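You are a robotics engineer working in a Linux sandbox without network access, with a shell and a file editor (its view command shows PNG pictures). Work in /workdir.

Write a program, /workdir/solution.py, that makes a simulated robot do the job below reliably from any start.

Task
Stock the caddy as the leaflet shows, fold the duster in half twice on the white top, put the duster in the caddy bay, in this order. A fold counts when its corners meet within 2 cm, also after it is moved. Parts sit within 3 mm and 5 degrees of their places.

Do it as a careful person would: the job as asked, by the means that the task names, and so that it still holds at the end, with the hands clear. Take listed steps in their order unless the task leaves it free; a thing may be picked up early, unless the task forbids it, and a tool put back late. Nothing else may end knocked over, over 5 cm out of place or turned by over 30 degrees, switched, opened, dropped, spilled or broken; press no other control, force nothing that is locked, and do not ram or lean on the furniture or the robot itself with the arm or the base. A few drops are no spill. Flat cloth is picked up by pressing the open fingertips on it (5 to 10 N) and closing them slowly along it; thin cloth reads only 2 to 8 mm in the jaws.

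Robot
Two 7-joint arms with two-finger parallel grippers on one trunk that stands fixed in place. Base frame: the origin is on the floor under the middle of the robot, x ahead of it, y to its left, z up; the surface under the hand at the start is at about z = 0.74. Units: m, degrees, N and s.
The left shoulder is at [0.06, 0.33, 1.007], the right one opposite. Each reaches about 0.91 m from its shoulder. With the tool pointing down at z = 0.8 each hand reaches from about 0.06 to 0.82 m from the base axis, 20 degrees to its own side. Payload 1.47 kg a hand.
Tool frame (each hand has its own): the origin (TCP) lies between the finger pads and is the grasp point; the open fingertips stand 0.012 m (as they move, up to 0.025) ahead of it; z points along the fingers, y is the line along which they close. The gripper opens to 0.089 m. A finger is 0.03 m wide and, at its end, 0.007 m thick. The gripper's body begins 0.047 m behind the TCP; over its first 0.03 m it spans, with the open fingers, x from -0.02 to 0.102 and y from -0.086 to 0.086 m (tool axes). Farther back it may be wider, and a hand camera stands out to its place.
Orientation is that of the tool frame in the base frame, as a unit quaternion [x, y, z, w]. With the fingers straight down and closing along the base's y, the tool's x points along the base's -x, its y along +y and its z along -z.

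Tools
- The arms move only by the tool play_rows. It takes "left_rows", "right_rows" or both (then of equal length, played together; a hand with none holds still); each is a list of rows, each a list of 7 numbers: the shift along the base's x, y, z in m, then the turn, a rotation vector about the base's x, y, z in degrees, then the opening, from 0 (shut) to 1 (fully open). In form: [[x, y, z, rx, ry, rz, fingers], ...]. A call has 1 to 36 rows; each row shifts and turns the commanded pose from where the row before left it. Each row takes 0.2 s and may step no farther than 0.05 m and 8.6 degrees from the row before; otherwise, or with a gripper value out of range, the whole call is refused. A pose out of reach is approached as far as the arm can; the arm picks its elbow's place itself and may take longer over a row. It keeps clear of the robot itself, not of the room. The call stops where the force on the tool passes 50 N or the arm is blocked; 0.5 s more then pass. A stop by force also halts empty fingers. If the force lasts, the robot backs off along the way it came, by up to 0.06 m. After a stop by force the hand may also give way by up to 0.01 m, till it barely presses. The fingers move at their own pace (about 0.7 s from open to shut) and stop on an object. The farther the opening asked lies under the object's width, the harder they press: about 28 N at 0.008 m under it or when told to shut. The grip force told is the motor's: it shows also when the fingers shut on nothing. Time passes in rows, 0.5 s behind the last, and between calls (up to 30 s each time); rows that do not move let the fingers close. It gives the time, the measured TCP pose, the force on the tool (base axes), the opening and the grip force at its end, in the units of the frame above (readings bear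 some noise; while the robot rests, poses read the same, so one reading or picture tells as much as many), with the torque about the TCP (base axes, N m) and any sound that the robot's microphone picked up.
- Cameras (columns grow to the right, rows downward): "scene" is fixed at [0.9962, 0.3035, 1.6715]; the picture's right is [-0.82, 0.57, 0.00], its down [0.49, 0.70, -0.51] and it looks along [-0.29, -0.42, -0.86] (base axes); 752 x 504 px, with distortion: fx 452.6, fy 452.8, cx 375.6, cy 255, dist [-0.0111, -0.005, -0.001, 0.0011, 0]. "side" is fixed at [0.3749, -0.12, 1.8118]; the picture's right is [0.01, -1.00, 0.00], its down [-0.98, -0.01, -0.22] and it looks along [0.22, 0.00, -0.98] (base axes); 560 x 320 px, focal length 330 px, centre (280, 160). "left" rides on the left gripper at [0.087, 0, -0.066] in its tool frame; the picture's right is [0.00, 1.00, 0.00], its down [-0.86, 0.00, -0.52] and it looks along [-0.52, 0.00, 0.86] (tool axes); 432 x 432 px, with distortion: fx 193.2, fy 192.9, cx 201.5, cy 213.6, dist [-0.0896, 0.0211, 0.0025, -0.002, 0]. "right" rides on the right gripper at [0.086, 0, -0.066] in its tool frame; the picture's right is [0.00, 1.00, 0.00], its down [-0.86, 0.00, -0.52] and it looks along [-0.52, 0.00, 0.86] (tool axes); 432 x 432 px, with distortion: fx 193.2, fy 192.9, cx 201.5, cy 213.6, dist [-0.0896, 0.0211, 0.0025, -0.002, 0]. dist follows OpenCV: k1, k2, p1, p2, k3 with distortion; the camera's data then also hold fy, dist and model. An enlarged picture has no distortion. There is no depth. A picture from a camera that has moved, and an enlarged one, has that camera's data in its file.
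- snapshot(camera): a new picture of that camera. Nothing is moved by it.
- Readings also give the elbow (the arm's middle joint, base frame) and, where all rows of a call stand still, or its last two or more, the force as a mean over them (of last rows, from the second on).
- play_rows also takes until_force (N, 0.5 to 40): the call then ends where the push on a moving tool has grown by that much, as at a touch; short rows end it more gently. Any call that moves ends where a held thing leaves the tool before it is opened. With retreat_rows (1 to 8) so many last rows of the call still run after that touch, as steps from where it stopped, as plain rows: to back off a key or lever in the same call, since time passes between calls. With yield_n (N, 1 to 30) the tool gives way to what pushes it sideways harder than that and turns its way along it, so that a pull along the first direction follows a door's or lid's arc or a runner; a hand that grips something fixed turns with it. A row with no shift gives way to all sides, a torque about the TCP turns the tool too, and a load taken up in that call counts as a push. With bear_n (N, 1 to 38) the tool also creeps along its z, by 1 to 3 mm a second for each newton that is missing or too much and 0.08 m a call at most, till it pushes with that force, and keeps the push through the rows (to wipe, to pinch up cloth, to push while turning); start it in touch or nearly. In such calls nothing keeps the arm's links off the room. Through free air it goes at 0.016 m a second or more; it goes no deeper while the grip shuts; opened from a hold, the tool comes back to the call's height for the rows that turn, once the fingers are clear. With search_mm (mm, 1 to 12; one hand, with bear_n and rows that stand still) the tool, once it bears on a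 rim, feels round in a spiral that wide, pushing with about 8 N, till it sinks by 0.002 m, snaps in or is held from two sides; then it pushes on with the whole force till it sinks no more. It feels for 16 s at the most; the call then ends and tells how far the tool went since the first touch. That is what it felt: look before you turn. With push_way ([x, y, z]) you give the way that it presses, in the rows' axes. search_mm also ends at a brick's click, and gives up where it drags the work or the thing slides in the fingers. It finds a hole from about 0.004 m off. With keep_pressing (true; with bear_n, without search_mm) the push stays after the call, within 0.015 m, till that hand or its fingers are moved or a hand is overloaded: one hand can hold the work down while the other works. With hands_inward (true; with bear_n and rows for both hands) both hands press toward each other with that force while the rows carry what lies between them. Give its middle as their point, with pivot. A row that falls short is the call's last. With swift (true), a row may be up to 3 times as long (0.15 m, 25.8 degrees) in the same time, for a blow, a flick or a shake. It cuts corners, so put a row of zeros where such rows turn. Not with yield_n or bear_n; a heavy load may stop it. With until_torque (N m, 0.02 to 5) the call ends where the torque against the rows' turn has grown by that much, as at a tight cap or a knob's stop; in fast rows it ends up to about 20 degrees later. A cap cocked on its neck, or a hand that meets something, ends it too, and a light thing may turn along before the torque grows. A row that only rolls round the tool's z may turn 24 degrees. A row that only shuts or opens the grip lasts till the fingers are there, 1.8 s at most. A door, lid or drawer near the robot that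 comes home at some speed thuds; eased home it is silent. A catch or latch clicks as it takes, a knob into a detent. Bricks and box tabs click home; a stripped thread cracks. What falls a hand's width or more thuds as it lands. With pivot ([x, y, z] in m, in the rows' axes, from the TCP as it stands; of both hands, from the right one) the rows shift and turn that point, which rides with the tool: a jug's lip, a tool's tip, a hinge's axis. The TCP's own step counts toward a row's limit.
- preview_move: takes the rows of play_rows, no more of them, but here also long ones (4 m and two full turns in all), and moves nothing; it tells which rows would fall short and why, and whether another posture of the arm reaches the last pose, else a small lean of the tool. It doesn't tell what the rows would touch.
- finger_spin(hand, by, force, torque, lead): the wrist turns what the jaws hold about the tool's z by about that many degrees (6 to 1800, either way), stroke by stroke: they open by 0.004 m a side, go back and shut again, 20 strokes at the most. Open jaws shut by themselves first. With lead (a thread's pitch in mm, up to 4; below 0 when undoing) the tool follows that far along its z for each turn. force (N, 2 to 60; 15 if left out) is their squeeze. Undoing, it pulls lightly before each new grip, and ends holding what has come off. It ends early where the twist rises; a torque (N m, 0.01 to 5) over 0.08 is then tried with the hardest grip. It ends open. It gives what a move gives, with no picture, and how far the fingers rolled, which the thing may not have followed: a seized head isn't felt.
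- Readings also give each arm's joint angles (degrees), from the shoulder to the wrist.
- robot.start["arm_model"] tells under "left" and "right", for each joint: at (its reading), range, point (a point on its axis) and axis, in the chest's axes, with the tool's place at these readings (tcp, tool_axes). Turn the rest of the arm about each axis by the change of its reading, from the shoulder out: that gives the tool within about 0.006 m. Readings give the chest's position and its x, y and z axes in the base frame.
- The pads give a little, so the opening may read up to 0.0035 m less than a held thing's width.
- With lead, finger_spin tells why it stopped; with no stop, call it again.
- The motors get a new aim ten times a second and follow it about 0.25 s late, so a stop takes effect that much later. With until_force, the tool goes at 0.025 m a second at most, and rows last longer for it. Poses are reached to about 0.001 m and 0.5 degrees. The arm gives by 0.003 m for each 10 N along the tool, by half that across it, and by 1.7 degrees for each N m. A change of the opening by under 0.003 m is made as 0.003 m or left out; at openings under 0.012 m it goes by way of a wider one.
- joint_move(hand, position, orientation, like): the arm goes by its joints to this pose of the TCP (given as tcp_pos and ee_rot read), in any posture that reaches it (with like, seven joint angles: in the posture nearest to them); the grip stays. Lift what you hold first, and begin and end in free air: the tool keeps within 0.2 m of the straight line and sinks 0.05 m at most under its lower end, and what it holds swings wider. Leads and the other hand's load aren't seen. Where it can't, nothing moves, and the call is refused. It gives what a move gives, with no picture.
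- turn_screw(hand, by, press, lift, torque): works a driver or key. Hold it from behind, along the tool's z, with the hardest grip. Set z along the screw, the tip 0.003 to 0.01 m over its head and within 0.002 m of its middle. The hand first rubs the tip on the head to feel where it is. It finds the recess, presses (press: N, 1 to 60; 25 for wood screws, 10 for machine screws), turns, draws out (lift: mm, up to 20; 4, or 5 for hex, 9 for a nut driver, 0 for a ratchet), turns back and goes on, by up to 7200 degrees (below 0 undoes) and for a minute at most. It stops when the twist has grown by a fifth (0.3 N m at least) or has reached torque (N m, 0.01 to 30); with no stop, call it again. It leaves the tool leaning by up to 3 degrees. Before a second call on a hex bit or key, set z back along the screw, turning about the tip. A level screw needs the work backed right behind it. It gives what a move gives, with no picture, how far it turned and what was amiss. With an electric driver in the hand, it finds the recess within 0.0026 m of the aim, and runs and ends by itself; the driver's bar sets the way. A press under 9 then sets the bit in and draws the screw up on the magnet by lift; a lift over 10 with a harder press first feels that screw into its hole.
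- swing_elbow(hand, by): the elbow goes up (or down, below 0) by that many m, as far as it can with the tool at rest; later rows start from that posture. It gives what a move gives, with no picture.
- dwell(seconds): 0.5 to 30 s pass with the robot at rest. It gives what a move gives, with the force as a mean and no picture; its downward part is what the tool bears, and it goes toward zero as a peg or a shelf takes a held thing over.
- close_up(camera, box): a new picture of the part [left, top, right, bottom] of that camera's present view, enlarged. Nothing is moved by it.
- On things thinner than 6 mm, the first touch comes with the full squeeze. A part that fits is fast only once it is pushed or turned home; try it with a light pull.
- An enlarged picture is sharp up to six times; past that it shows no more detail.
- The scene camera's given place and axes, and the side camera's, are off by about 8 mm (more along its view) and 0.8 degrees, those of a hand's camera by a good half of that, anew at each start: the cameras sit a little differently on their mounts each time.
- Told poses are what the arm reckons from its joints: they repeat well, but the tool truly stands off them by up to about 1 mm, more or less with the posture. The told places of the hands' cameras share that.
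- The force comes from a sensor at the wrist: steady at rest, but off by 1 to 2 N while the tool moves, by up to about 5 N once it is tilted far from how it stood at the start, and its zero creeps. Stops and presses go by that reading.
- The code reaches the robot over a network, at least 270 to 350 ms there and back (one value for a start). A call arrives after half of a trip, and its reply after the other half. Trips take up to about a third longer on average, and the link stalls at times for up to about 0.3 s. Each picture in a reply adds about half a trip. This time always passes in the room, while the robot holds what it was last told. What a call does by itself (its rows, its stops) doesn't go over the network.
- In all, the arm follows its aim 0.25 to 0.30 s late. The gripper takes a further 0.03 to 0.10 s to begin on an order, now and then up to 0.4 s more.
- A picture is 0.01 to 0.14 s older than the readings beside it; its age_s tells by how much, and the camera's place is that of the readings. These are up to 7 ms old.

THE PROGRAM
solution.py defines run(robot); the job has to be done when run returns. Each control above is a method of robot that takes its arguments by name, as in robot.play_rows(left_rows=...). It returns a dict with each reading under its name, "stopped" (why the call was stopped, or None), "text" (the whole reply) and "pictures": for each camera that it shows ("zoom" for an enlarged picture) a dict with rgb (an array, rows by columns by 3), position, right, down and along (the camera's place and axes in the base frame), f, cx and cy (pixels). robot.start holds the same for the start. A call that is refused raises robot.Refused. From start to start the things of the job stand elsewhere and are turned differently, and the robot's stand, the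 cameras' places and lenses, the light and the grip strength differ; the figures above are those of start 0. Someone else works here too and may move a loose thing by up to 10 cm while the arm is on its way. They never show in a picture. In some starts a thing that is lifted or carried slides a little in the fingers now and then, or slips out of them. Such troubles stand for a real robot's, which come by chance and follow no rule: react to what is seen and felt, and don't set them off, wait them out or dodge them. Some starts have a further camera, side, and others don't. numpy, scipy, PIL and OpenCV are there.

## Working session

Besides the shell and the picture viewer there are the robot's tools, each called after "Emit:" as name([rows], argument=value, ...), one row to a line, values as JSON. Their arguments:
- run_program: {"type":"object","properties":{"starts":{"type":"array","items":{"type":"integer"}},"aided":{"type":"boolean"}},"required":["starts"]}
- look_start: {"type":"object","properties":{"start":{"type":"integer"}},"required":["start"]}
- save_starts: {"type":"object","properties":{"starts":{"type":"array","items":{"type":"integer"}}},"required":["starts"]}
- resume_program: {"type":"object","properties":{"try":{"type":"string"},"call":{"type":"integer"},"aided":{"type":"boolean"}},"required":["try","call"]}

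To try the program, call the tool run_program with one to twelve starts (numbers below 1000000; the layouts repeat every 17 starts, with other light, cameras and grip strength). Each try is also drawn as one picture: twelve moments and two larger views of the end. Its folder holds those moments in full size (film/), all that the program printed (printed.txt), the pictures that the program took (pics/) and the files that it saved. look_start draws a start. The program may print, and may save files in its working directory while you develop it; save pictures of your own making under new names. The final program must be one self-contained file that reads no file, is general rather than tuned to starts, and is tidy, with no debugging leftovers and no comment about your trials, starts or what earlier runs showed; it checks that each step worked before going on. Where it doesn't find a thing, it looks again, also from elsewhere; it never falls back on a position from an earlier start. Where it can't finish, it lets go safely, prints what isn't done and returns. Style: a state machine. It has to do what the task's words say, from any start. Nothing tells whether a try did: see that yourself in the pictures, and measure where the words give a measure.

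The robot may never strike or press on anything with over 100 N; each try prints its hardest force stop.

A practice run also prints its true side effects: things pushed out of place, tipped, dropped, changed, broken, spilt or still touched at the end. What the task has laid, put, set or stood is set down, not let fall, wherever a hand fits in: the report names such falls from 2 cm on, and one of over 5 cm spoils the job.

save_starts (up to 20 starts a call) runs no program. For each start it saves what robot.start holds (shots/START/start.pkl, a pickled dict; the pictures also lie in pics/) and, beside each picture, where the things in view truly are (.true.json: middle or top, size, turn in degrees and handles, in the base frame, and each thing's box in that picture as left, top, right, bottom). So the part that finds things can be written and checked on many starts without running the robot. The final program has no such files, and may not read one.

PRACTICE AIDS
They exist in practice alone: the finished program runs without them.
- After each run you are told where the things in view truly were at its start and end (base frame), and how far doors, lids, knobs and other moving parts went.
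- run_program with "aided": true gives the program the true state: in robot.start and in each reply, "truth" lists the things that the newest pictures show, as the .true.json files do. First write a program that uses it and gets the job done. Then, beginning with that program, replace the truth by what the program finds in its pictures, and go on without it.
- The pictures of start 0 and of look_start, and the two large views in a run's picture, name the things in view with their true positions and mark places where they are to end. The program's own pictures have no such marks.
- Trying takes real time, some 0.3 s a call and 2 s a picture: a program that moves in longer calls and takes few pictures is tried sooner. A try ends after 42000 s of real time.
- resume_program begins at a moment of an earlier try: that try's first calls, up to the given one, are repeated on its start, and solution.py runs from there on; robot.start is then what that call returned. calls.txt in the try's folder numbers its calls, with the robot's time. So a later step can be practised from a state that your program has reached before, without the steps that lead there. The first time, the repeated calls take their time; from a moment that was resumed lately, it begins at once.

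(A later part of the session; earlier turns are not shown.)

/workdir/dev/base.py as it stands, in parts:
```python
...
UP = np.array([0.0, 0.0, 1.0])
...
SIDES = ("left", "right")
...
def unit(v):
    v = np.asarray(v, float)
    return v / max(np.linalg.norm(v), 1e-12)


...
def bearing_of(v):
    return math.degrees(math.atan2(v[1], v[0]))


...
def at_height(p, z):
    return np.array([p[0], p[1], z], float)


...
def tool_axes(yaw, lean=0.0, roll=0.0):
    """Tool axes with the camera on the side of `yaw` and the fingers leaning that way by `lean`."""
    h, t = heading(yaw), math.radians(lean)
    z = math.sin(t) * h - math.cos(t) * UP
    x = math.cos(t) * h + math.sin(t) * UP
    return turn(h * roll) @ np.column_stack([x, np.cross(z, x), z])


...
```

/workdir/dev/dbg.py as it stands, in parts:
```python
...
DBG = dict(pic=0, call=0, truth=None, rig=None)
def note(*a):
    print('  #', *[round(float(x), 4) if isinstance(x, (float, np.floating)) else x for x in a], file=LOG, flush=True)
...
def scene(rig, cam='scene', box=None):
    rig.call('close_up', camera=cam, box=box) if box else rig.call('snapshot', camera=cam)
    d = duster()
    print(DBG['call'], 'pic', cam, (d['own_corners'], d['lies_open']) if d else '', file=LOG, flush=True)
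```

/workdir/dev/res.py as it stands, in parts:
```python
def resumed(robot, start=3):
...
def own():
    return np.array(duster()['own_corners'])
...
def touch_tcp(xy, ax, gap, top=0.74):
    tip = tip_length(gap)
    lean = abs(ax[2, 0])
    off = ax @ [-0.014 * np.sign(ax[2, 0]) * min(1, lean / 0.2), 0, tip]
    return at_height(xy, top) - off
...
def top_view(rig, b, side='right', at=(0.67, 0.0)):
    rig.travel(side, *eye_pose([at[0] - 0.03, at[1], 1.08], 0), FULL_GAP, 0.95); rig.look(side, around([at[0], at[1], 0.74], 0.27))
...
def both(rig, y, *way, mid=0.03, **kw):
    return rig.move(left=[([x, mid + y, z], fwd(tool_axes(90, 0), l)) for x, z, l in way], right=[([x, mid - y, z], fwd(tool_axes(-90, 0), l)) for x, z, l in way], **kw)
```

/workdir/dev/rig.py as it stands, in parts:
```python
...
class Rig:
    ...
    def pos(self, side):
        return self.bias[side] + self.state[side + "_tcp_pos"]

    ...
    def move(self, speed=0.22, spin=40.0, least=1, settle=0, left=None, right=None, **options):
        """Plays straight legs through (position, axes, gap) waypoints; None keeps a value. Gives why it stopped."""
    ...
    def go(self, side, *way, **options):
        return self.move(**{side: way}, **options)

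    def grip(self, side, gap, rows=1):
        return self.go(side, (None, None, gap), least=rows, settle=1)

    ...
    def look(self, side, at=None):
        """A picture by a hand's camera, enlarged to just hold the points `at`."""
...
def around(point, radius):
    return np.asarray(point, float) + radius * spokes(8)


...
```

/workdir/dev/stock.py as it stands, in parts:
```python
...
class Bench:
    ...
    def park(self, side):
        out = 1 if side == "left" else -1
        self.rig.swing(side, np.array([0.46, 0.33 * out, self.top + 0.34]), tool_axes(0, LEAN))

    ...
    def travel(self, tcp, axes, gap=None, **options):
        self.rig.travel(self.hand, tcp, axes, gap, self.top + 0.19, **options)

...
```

View /workdir/v/a.png

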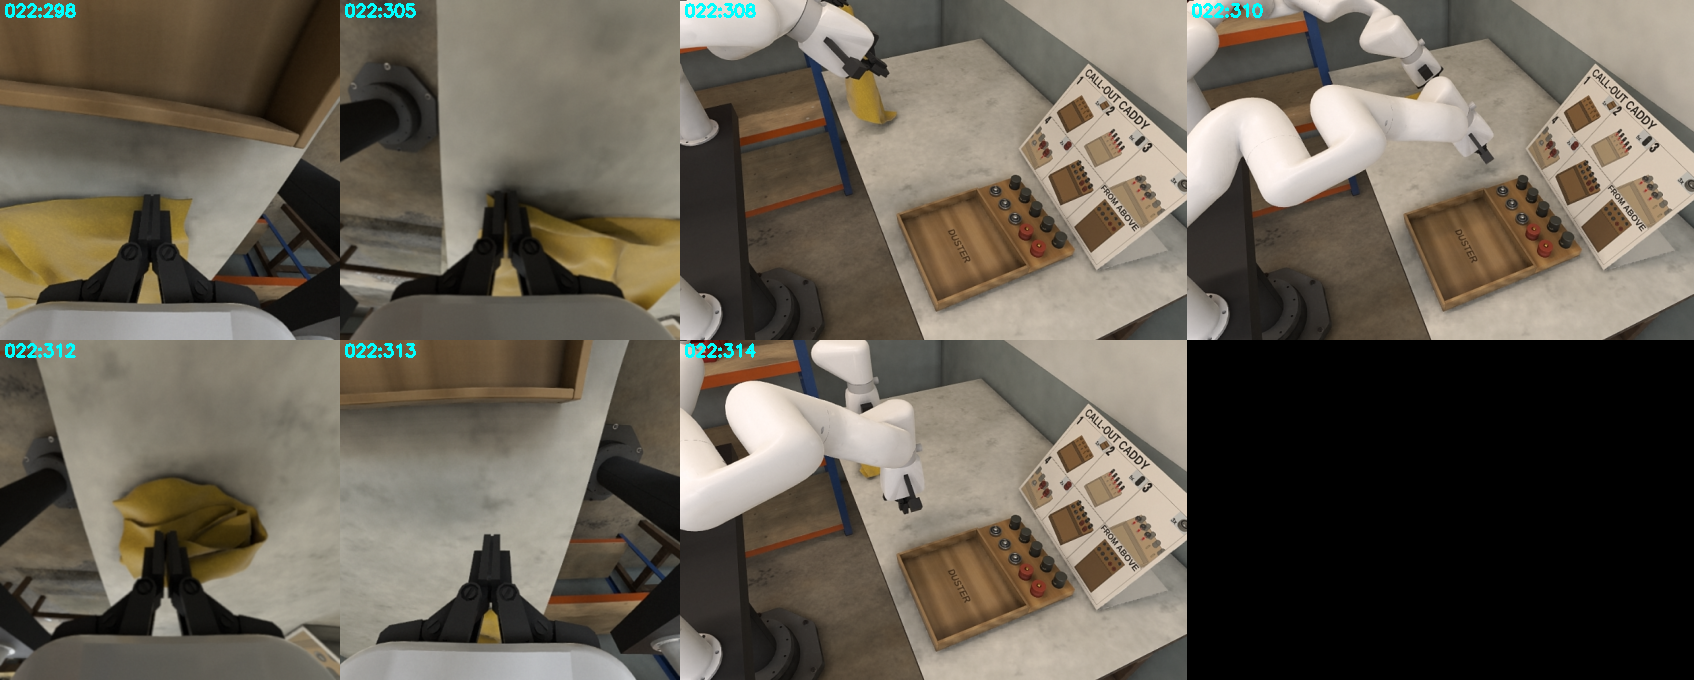

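```bash
cd /workdir/dev; cat > x8.py <<'E'
def try_pinch(rig, side, mid, ax, gap, rows, force, shift=np.zeros(3), undo=True):
    p = touch_tcp(mid, ax, gap)
    rig.go(side, (p + 0.03 * UP, ax, gap))
    rig.go(side, (p + 0.008 * UP,), (p - 0.01 * UP,), until_force=4)
    q = rig.pos(side); t = rig.state['time_s']
    rig.go(side, (q + shift, None, 0.0), least=rows, settle=1, bear_n=force, push_way=[0, 0, -1])
    note('PINCH', np.round(mid[:2], 3), round(bearing_of(ax[:, 0])), gap, rows, force, '->', rig.gap(side), rig.state[side + '_grasp_force'], rig.state['time_s'] - t)
    rig.go(side, (at_height(q, rig.pos(side)[2]), None, gap), least=4, settle=1, bear_n=3, push_way=[0, 0, -1])
    rig.go(side, (rig.pos(side) + 0.03 * UP,))
def run(robot):
    DBG['first'] = 291
    rig, b = resumed(robot)
    c = own(); e = unit(at_height(c[0] - c[3], 0)); n = np.cross(e, UP)
    rig.look('right', around([0.75, 0, 0.74], 0.1))
    rig.travel('right', np.array([0.6, -0.15, 0.83]), tool_axes(bearing_of(-e), 0))
    for k, (gap, rows, force) in enumerate([(0.036, 10, 6), (0.036, 6, 10), (0.044, 8, 6), (0.052, 8, 6), (0.06, 8, 6)]):
        try_pinch(rig, 'right', c[3] + n * (0.005 + gap / 2) + e * 0.007, tool_axes(bearing_of(-e), 0), gap, rows, force)
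        rig.look('right'); c = own()
    for k, (gap, rows, force) in enumerate([(0.03, 8, 6), (0.036, 8, 6), (0.044, 8, 6)]):
        try_pinch(rig, 'right', c[3] + n * 0.09 + e * (0.09 + 0.03 * k), tool_axes(bearing_of(n), 0), gap, rows, force)
    top_view(rig, b)
E
./mk base.py cam.py caddy.py parts.py rig.py stock.py dbg.py res.py x8.py
```

```text
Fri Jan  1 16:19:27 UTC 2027
```

Emit:
resume_program(try="021_start3", call=291, aided=true)

```text
start 3: the program ran to its end; ended at 697 s after 49 calls; force stops 0; side effects: none; picture: runs/023_start3/film.png
truly, at the start (base frame, m): spare capacitor middle [0.548, -0.193, 0.766], turned -87.0 degrees; spare capacitor middle [0.653, -0.166, 0.766], turned -114.0 degrees; spare capacitor middle [0.678, 0.064, 0.766], turned -128.0 degrees; spare capacitor middle [0.766, -0.102, 0.766], turned -54.0 degrees; spare capacitor middle [0.764, -0.191, 0.766], turned -120.0 degrees; spare bearing middle [0.706, -0.071, 0.745], turned -85.0 degrees; spare bearing middle [0.596, -0.124, 0.745], turned -72.0 degrees; spare bearing middle [0.54, -0.128, 0.745], turned -92.0 degrees; rubber bobbin middle [0.624, -0.019, 0.753], turned -110.0 degrees; rubber bobbin middle [0.822, -0.156, 0.753], turned -71.0 degrees; duster middle [0.671, 0.211, 0.761], its own corners [[0.72, 0.25, 0.741], [0.786, 0.159, 0.742], [0.646, 0.246, 0.792], [0.588, 0.315, 0.744]], 22% lying open; white top top [0.845, -0.065, 0.74], turned -90.0 degrees; caddy bay top [0.649, -0.375, 0.746], turned -90.0 degrees
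truly, at the end (base frame, m): spare capacitor middle [0.857, -0.423, 0.772], turned -93.0 degrees; spare capacitor middle [0.858, -0.471, 0.772], turned -119.0 degrees; spare capacitor middle [0.857, -0.374, 0.772], turned -147.0 degrees; spare capacitor middle [0.857, -0.327, 0.772], turned -63.0 degrees; spare capacitor middle [0.857, -0.279, 0.772], turned -127.0 degrees; spare bearing middle [0.799, -0.326, 0.773], turned -98.0 degrees; spare bearing middle [0.799, -0.279, 0.773], turned -82.0 degrees; spare bearing middle [0.799, -0.375, 0.773], turned -105.0 degrees; rubber bobbin middle [0.798, -0.422, 0.781], turned -126.0 degrees; rubber bobbin middle [0.799, -0.471, 0.781], turned -78.0 degrees; duster middle [0.671, -0.029, 0.743], its own corners [[0.481, 0.102, 0.741], [0.809, 0.158, 0.741], [0.852, -0.169, 0.746], [0.536, -0.192, 0.741]], 93% lying open; white top top [0.845, -0.065, 0.74], turned -90.0 degrees; caddy bay top [0.65, -0.375, 0.746], turned -90.0 degrees
```

```bash
cd /workdir/dev; ./ll 023 "PINCH|pic|Tr";  ./show 4 400 023:292-360
```

```text
292 pic right ([[.517,.137,.741][.837,.103,.745][.797,-.133,.741][.567,-.187,.741]],.77)
 # PINCH [ .589 -.177] -81 .036 10 6 -> .0 23.0 4.5
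299 pic right ([[.514,.137,.741][.837,.103,.745][.79,-.135,.755][.563,-.189,.741]],.81)
 # PINCH [ .585 -.179] -81 .036 6 10 -> .007 3.8 8.3
305 pic right ([[.494,.124,.741][.827,.175,.741][.795,-.137,.765][.561,-.192,.741]],.9)
 # PINCH [ .587 -.181] -81 .044 8 6 -> .006 6.5 8.7
311 pic right ([[.493,.124,.741][.826,.174,.741][.866,-.149,.749][.552,-.197,.742]],.96)
 # PINCH [ .582 -.185] -81 .052 8 6 -> .005 3.2 8.1
317 pic right ([[.489,.12,.741][.821,.171,.741][.86,-.159,.745][.549,-.198,.741]],.97)
 # PINCH [ .583 -.186] -81 .06 8 6 -> .006 2.7 9.1
323 pic right ([[.487,.119,.741][.821,.161,.741][.85,-.17,.745][.548,-.198,.741]],.96)
 # PINCH [ .623 -.095] 9 .03 8 6 -> .002 27.7 4.5
 # PINCH [ .619 -.066] 9 .036 8 6 -> .002 6.0 8.1
 # PINCH [ .614 -.036] 9 .044 8 6 -> .002 27.6 4.5
340 pic right ([[.481,.102,.741][.809,.158,.741][.852,-.169,.746][.536,-.192,.741]],.93)
```

View /workdir/v/a.png

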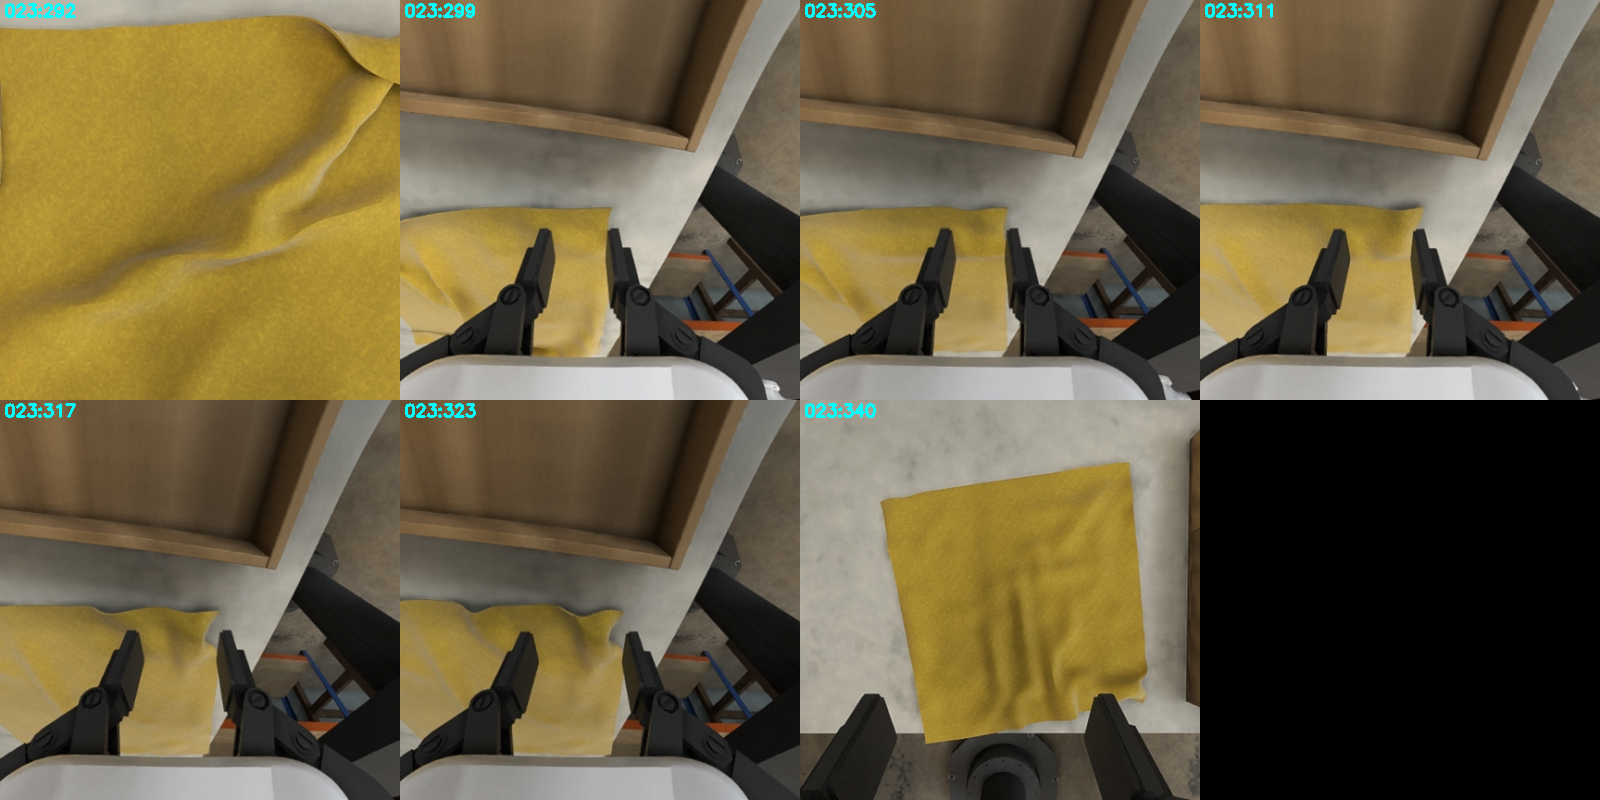

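```bash
cd /workdir/dev; cat >> res.py <<'E'
def pinch5(rig, gap=0.044, force=8, **spots):
    goal = {s: (touch_tcp(xy, ax, gap), ax) for s, (xy, ax) in spots.items()}
    for s, (p, ax) in goal.items():
        rig.travel(s, p + 0.07 * UP, ax, gap, 0.93)
    rig.move(**{s: [(p + 0.008 * UP, ax)] for s, (p, ax) in goal.items()}, speed=0.1)
    rig.move(**{s: [(None,)] for s in goal}, least=3, bear_n=force, push_way=[0, 0, -1])
    rig.move(**{s: [(None, None, 0.0)] for s in goal}, least=5, bear_n=force, push_way=[0, 0, -1])
    rig.move(**{s: [(rig.pos(s) + 0.008 * UP,)] for s in goal}, settle=2)
E
cat > x7.py <<'E'
def run(robot):
    DBG['first'] = 291
    rig, b = resumed(robot)
    c = own(); e = unit(at_height(c[0] - c[3], 0)); n = np.cross(e, UP)
    pinch5(rig, right=(c[3] + 0.027 * n + 0.008 * e, tool_axes(bearing_of(-e), 0)), left=(c[0] + 0.027 * n - 0.008 * e, tool_axes(bearing_of(e), 0)))
    rig.look('right'); rig.look('left')
    assert min(rig.gap(s) for s in SIDES) > 0.001
    both(rig, 0.15, (0.60, 0.85, 0), (0.56, 1.13, 45), speed=0.15)
    both(rig, 0.18, (0.56, 1.13, 45), until_force=2)
    scene(rig)
    y = (rig.pos('left')[1] - rig.pos('right')[1]) / 2 - 0.004
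    both(rig, y, (0.53, 1.11, 45), (0.55, 1.05, 45), (0.82, 0.80, 35), speed=0.12)
    scene(rig)
    both(rig, y, (0.69, 0.91, 20), (0.60, 0.83, 0), speed=0.1)
    rig.look('left'); rig.look('right'); scene(rig)
E
./mk base.py cam.py caddy.py parts.py rig.py stock.py dbg.py res.py x7.py
```

```text
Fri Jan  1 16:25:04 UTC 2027
```

Emit:
resume_program(try="021_start3", call=291, aided=true)

```text
start 3: the program ran to its end; ended at 607 s after 17 calls; force stops 0; side effects: duster is still touched; picture: runs/024_start3/film.png
truly, at the start (base frame, m): spare capacitor middle [0.548, -0.193, 0.766], turned -87.0 degrees; spare capacitor middle [0.653, -0.166, 0.766], turned -114.0 degrees; spare capacitor middle [0.678, 0.064, 0.766], turned -128.0 degrees; spare capacitor middle [0.766, -0.102, 0.766], turned -54.0 degrees; spare capacitor middle [0.764, -0.191, 0.766], turned -120.0 degrees; spare bearing middle [0.706, -0.071, 0.745], turned -85.0 degrees; spare bearing middle [0.596, -0.124, 0.745], turned -72.0 degrees; spare bearing middle [0.54, -0.128, 0.745], turned -92.0 degrees; rubber bobbin middle [0.624, -0.019, 0.753], turned -110.0 degrees; rubber bobbin middle [0.822, -0.156, 0.753], turned -71.0 degrees; duster middle [0.671, 0.211, 0.761], its own corners [[0.72, 0.25, 0.741], [0.786, 0.159, 0.742], [0.646, 0.246, 0.792], [0.588, 0.315, 0.744]], 22% lying open; white top top [0.845, -0.065, 0.74], turned -90.0 degrees; caddy bay top [0.649, -0.375, 0.746], turned -90.0 degrees
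truly, at the end (base frame, m): spare capacitor middle [0.857, -0.423, 0.772], turned -93.0 degrees; spare capacitor middle [0.858, -0.471, 0.772], turned -119.0 degrees; spare capacitor middle [0.857, -0.374, 0.772], turned -147.0 degrees; spare capacitor middle [0.857, -0.327, 0.772], turned -63.0 degrees; spare capacitor middle [0.857, -0.279, 0.772], turned -127.0 degrees; spare bearing middle [0.799, -0.326, 0.773], turned -98.0 degrees; spare bearing middle [0.799, -0.279, 0.773], turned -82.0 degrees; spare bearing middle [0.799, -0.375, 0.773], turned -105.0 degrees; rubber bobbin middle [0.798, -0.422, 0.781], turned -126.0 degrees; rubber bobbin middle [0.799, -0.471, 0.781], turned -78.0 degrees; duster middle [0.647, 0.032, 0.759], its own corners [[0.592, 0.195, 0.792], [0.612, 0.181, 0.741], [0.609, -0.127, 0.741], [0.591, -0.131, 0.788]], 41% lying open; white top top [0.845, -0.065, 0.74], turned -90.0 degrees; caddy bay top [0.65, -0.375, 0.746], turned -90.0 degrees; wooden caddy middle [0.711, -0.375, 0.769], turned -90.0 degrees
```

```bash
cd /workdir/dev; ./ll 024 "^[0-9]";  ./show 4 340 024:292-330
```

```text
292 t571.9/2 |r[ .592 -.173 .833] F[.5 .5 .2] g43.6/0 
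293 t575.5/4 |l[.545 .133 .832] F[-1.3 -.4 .4] g42.5/0 
294 t577.2/5 |l[.544 .132 .771] F[-1.2 -.5 .7] g42.5/0 |r[ .592 -.175 .771] F[.7 .1 .2] g43.6/0 
295 t578.9/9 |l[.545 .132 .766] F[-2.8 .9 8.3] g42.9/1 |r[ .593 -.175 .766 ] F[-1.4 -.2 7.9] g44.0/2 
296 t586.4/27 |l[.545 .131 .766] F[-4.3 .3 10.7] g2.4/24 |r[ .595 -.174 .766] F[1.2 .7 7.9] g2.4/17 
297 t587.9/31 |l[.544 .133 .770] F[-.9 -.5 .4] g2.4/24 |r[ .592 -.175 .768] F[ .9 .3 -.2] g2.4/17 
298 pic right ([[.527,.137,.741][.825,.177,.741][.792,-.136,.768][.577,-.183,.741]],.85)
299 pic left ([[.527,.137,.741][.825,.177,.741][.792,-.136,.768][.577,-.183,.741]],.85)
300 t592.9/47 |l[.560 .180 1.129] F[ 1.6 -.6 -.9] g2.4/23 |r[ .559 -.120 1.129] F[.2 .1 1.5] g2.4/18 
301 t594.8/53 |l[.559 .194 1.13 ] F[ 1.3 -1.3 -.4] g2.4/24 |r[ .559 -.132 1.130] F[-.2 1.2 1.7] g2.4/18 TOUCH 
302 pic scene ([[.58,.2,1.094][.614,.185,.835][.601,-.133,.838][.584,-.136,1.094]],.13)
303 t600.8/70 |l[.820 .189 .800] F[ .9 -.3 -.4] g2.4/23 |r[ .821 -.130 .799] F[.1 .4 1.1] g2.4/17 
304 pic scene ([[.834,.196,.764][.612,.181,.741][.609,-.128,.741][.837,-.133,.76]],.74)
305 t605.5/86 |l[.600 .189 .830] F[-.9 -.7 .9] g2.4/23 |r[ .599 -.128 .831] F[.6 .2 . ] g2.4/17 
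306 pic left ([[.592,.195,.792][.612,.181,.741][.609,-.127,.741][.59,-.131,.788]],.41)
307 pic right ([[.592,.195,.792][.612,.181,.741][.609,-.127,.741][.591,-.131,.788]],.41)
308 pic scene ([[.592,.195,.792][.612,.181,.741][.609,-.127,.741][.591,-.131,.788]],.41)
```

View /workdir/v/a.png

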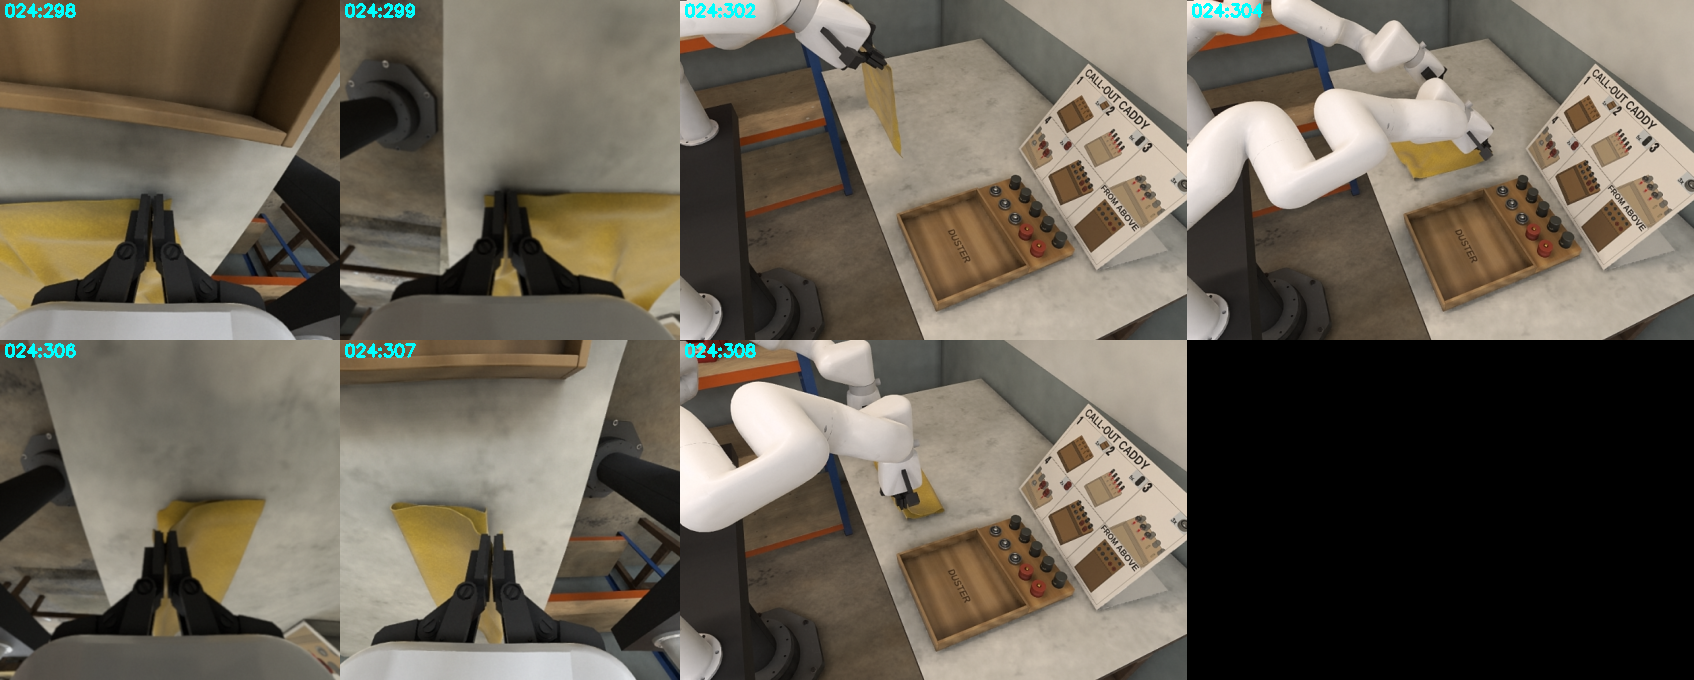

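```bash
cd /workdir/dev; cat > x9.py <<'E'
def run(robot):
    DBG['first'] = 304
    rig, b = resumed(robot)
    y = 0.159
    both(rig, y, (0.76, 0.85, 20), (0.70, 0.81, 0), speed=0.1)
    rig.look('left'); rig.look('right')
    c = own(); x0 = (c[1][0] + c[2][0]) / 2; mid = (c[1][1] + c[2][1]) / 2
    both(rig, y, (x0 + 0.055, 0.785, 0), (x0 + 0.048, 0.772, 0), mid=mid, speed=0.05)
    rig.look('left')
    rig.move(left=[(None, None, 0.05)], right=[(None, None, 0.05)], least=4)
    rig.look('left')
    rig.move(**{s: [(rig.pos(s) + 0.08 * UP,)] for s in SIDES})
    b.park('left'); top_view(rig, b, at=(0.69, 0.03))
    c = own(); p = (c[0] + c[1]) / 2; q = (c[2] + c[3]) / 2; e = unit(at_height(q - p, 0)); n = np.cross(UP, e)
    b.park('right')
    ax = tool_axes(bearing_of(n), 0)
    pinch5(rig, left=(p + 0.027 * e + 0.075 * n, ax)); rig.look('left')
    s = rig.pos('left'); W = np.linalg.norm(q - p)
    rig.go('left', (s + 0.06 * e + 0.08 * UP,), (s + (W / 2 - 0.027) * e + 0.12 * UP,), speed=0.1); scene(rig); rig.look('left')
    rig.go('left', (s + (W - 0.11) * e + 0.05 * UP, tool_axes(bearing_of(n), 15)), speed=0.1); rig.look('left')
    rig.go('left', (s + (W - 0.075) * e + 0.006 * UP, tool_axes(bearing_of(n), 15)), speed=0.05); rig.look('left')
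    rig.grip('left', 0.05, 4); rig.go('left', (rig.pos('left') + 0.08 * UP,))
    b.park('left'); top_view(rig, b, at=(0.69, -0.03))
E
./mk base.py cam.py caddy.py parts.py rig.py stock.py dbg.py res.py x9.py
```

```text
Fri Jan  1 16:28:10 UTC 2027
```

Emit:
resume_program(try="024_start3", call=304, aided=true)

```text
start 3: the program ran to its end; ended at 655 s after 30 calls; force stops 0; side effects: none; picture: runs/025_start3/film.png
truly, at the start (base frame, m): spare capacitor middle [0.548, -0.193, 0.766], turned -87.0 degrees; spare capacitor middle [0.653, -0.166, 0.766], turned -114.0 degrees; spare capacitor middle [0.678, 0.064, 0.766], turned -128.0 degrees; spare capacitor middle [0.766, -0.102, 0.766], turned -54.0 degrees; spare capacitor middle [0.764, -0.191, 0.766], turned -120.0 degrees; spare bearing middle [0.706, -0.071, 0.745], turned -85.0 degrees; spare bearing middle [0.596, -0.124, 0.745], turned -72.0 degrees; spare bearing middle [0.54, -0.128, 0.745], turned -92.0 degrees; rubber bobbin middle [0.624, -0.019, 0.753], turned -110.0 degrees; rubber bobbin middle [0.822, -0.156, 0.753], turned -71.0 degrees; duster middle [0.671, 0.211, 0.761], its own corners [[0.72, 0.25, 0.741], [0.786, 0.159, 0.742], [0.646, 0.246, 0.792], [0.588, 0.315, 0.744]], 22% lying open; white top top [0.845, -0.065, 0.74], turned -90.0 degrees; caddy bay top [0.649, -0.375, 0.746], turned -90.0 degrees
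truly, at the end (base frame, m): spare capacitor middle [0.857, -0.423, 0.772], turned -93.0 degrees; spare capacitor middle [0.858, -0.471, 0.772], turned -119.0 degrees; spare capacitor middle [0.857, -0.374, 0.772], turned -147.0 degrees; spare capacitor middle [0.857, -0.327, 0.772], turned -63.0 degrees; spare capacitor middle [0.857, -0.279, 0.772], turned -127.0 degrees; spare bearing middle [0.799, -0.326, 0.773], turned -98.0 degrees; spare bearing middle [0.799, -0.279, 0.773], turned -82.0 degrees; spare bearing middle [0.799, -0.375, 0.773], turned -105.0 degrees; rubber bobbin middle [0.798, -0.422, 0.781], turned -126.0 degrees; rubber bobbin middle [0.799, -0.471, 0.781], turned -78.0 degrees; duster middle [0.688, -0.027, 0.749], its own corners [[0.681, -0.03, 0.775], [0.705, 0.108, 0.741], [0.597, -0.123, 0.741], [0.641, -0.124, 0.742]], 32% lying open; white top top [0.845, -0.065, 0.74], turned -90.0 degrees; caddy bay top [0.65, -0.375, 0.746], turned -90.0 degrees; wooden caddy middle [0.711, -0.375, 0.769], turned -90.0 degrees
```

```bash
cd /workdir/dev; ./ll 025 "^[0-9]";  ./show 4 340 025:305-350
```

```text
305 t603.9/71 |l[.700 .189 .810] F[-1. -.7 .7] g2.4/23 |r[ .699 -.128 .810] F[.7 .1 . ] g2.4/17 
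306 pic left ([[.692,.195,.773][.612,.181,.741][.609,-.128,.741][.691,-.131,.768]],.54)
307 pic right ([[.692,.195,.773][.612,.181,.741][.609,-.128,.741][.691,-.131,.768]],.54)
308 t607.4/82 |l[.658 .185 .771] F[-1.2 -.5 2.2] g2.4/24 |r[ .657 -.133 .771] F[ .8 .4 -.8] g2.4/18 
309 pic left ([[.648,.186,.742][.611,.18,.741][.602,-.126,.741][.643,-.132,.742]],.51)
310 t610.5/88 |l[.658 .186 .771] F[-.7 -.6 .7] g49.5/0 |r[ .658 -.133 .771] F[.7 .2 .1] g49.5/0 
311 pic left ([[.645,.185,.743][.611,.18,.741][.602,-.126,.741][.634,-.128,.742]],.51)
312 t612.6/90 |l[.658 .185 .852] F[-1.1 -.5 .6] g49.5/0 |r[ .658 -.133 .852] F[.7 . .4] g49.5/0 
313 joint t616.4/92 |l[.458 .329 1.079] F[ .7 -.5 -.3] g49.5/0 
314 t619.8/93 |r[.618 .029 .978] F[.4 .3 1.1] g88.4/0 
315 pic right ([[.645,.185,.743][.611,.18,.741][.602,-.126,.741][.634,-.128,.742]],.51)
316 joint t622.8/95 |r[ .460 -.330 1.080] F[.5 .2 .8] g88.4/0 
317 t625.6/96 |l[.701 .153 .833] F[-1.3 -.4 .1] g43.6/0 
318 t627.4/97 |l[.702 .152 .772] F[-1.1 -.8 .9] g43.6/0 
319 t628.9/99 |l[.702 .152 .767] F[-3.1 -.4 6.2] g43.6/1 
320 t631.8/105 |l[.705 .154 .768] F[-.7 1.1 7.7] g2.4/17 
321 t633.3/108 |l[.702 .152 .770] F[-1. -.7 .7] g2.4/17 
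322 pic left ([[.654,.187,.743][.616,.18,.741][.598,-.123,.741][.642,-.124,.742]],.48)
323 t636.6/118 |l[.698 .025 .890] F[-.9 -.4 .5] g2.4/18 
324 pic scene ([[.676,.074,.884][.691,.147,.741][.598,-.123,.741][.641,-.124,.742]],.36)
325 pic left ([[.676,.074,.884][.691,.147,.741][.598,-.123,.741][.641,-.124,.742]],.36)
326 t639.9/129 |l[ .696 -.046 .821] F[-.2 . -.2] g2.4/18 
327 pic left ([[.668,.005,.799][.704,.126,.741][.598,-.123,.741][.641,-.124,.742]],.34)
328 t642.5/136 |l[ .694 -.081 .777] F[-.6 -.4 .6] g2.4/18 
329 pic left ([[.678,-.056,.792][.704,.107,.741][.597,-.122,.741][.64,-.124,.745]],.31)
330 t645.8/144 |l[ .694 -.082 .776] F[-.1 -.5 .1] g49.5/0 
331 t647.3/147 |l[ .693 -.082 .856] F[-.3 -.5 .1] g49.5/0 
332 joint t650.3/149 |l[.459 .33 1.079] F[ .7 -.5 -.1] g49.5/0 
333 t653.8/150 |r[ .618 -.031 .980] F[.5 .3 .9] g88.4/0 
334 pic right ([[.681,-.03,.775][.705,.108,.741][.597,-.123,.741][.641,-.124,.742]],.32)
```

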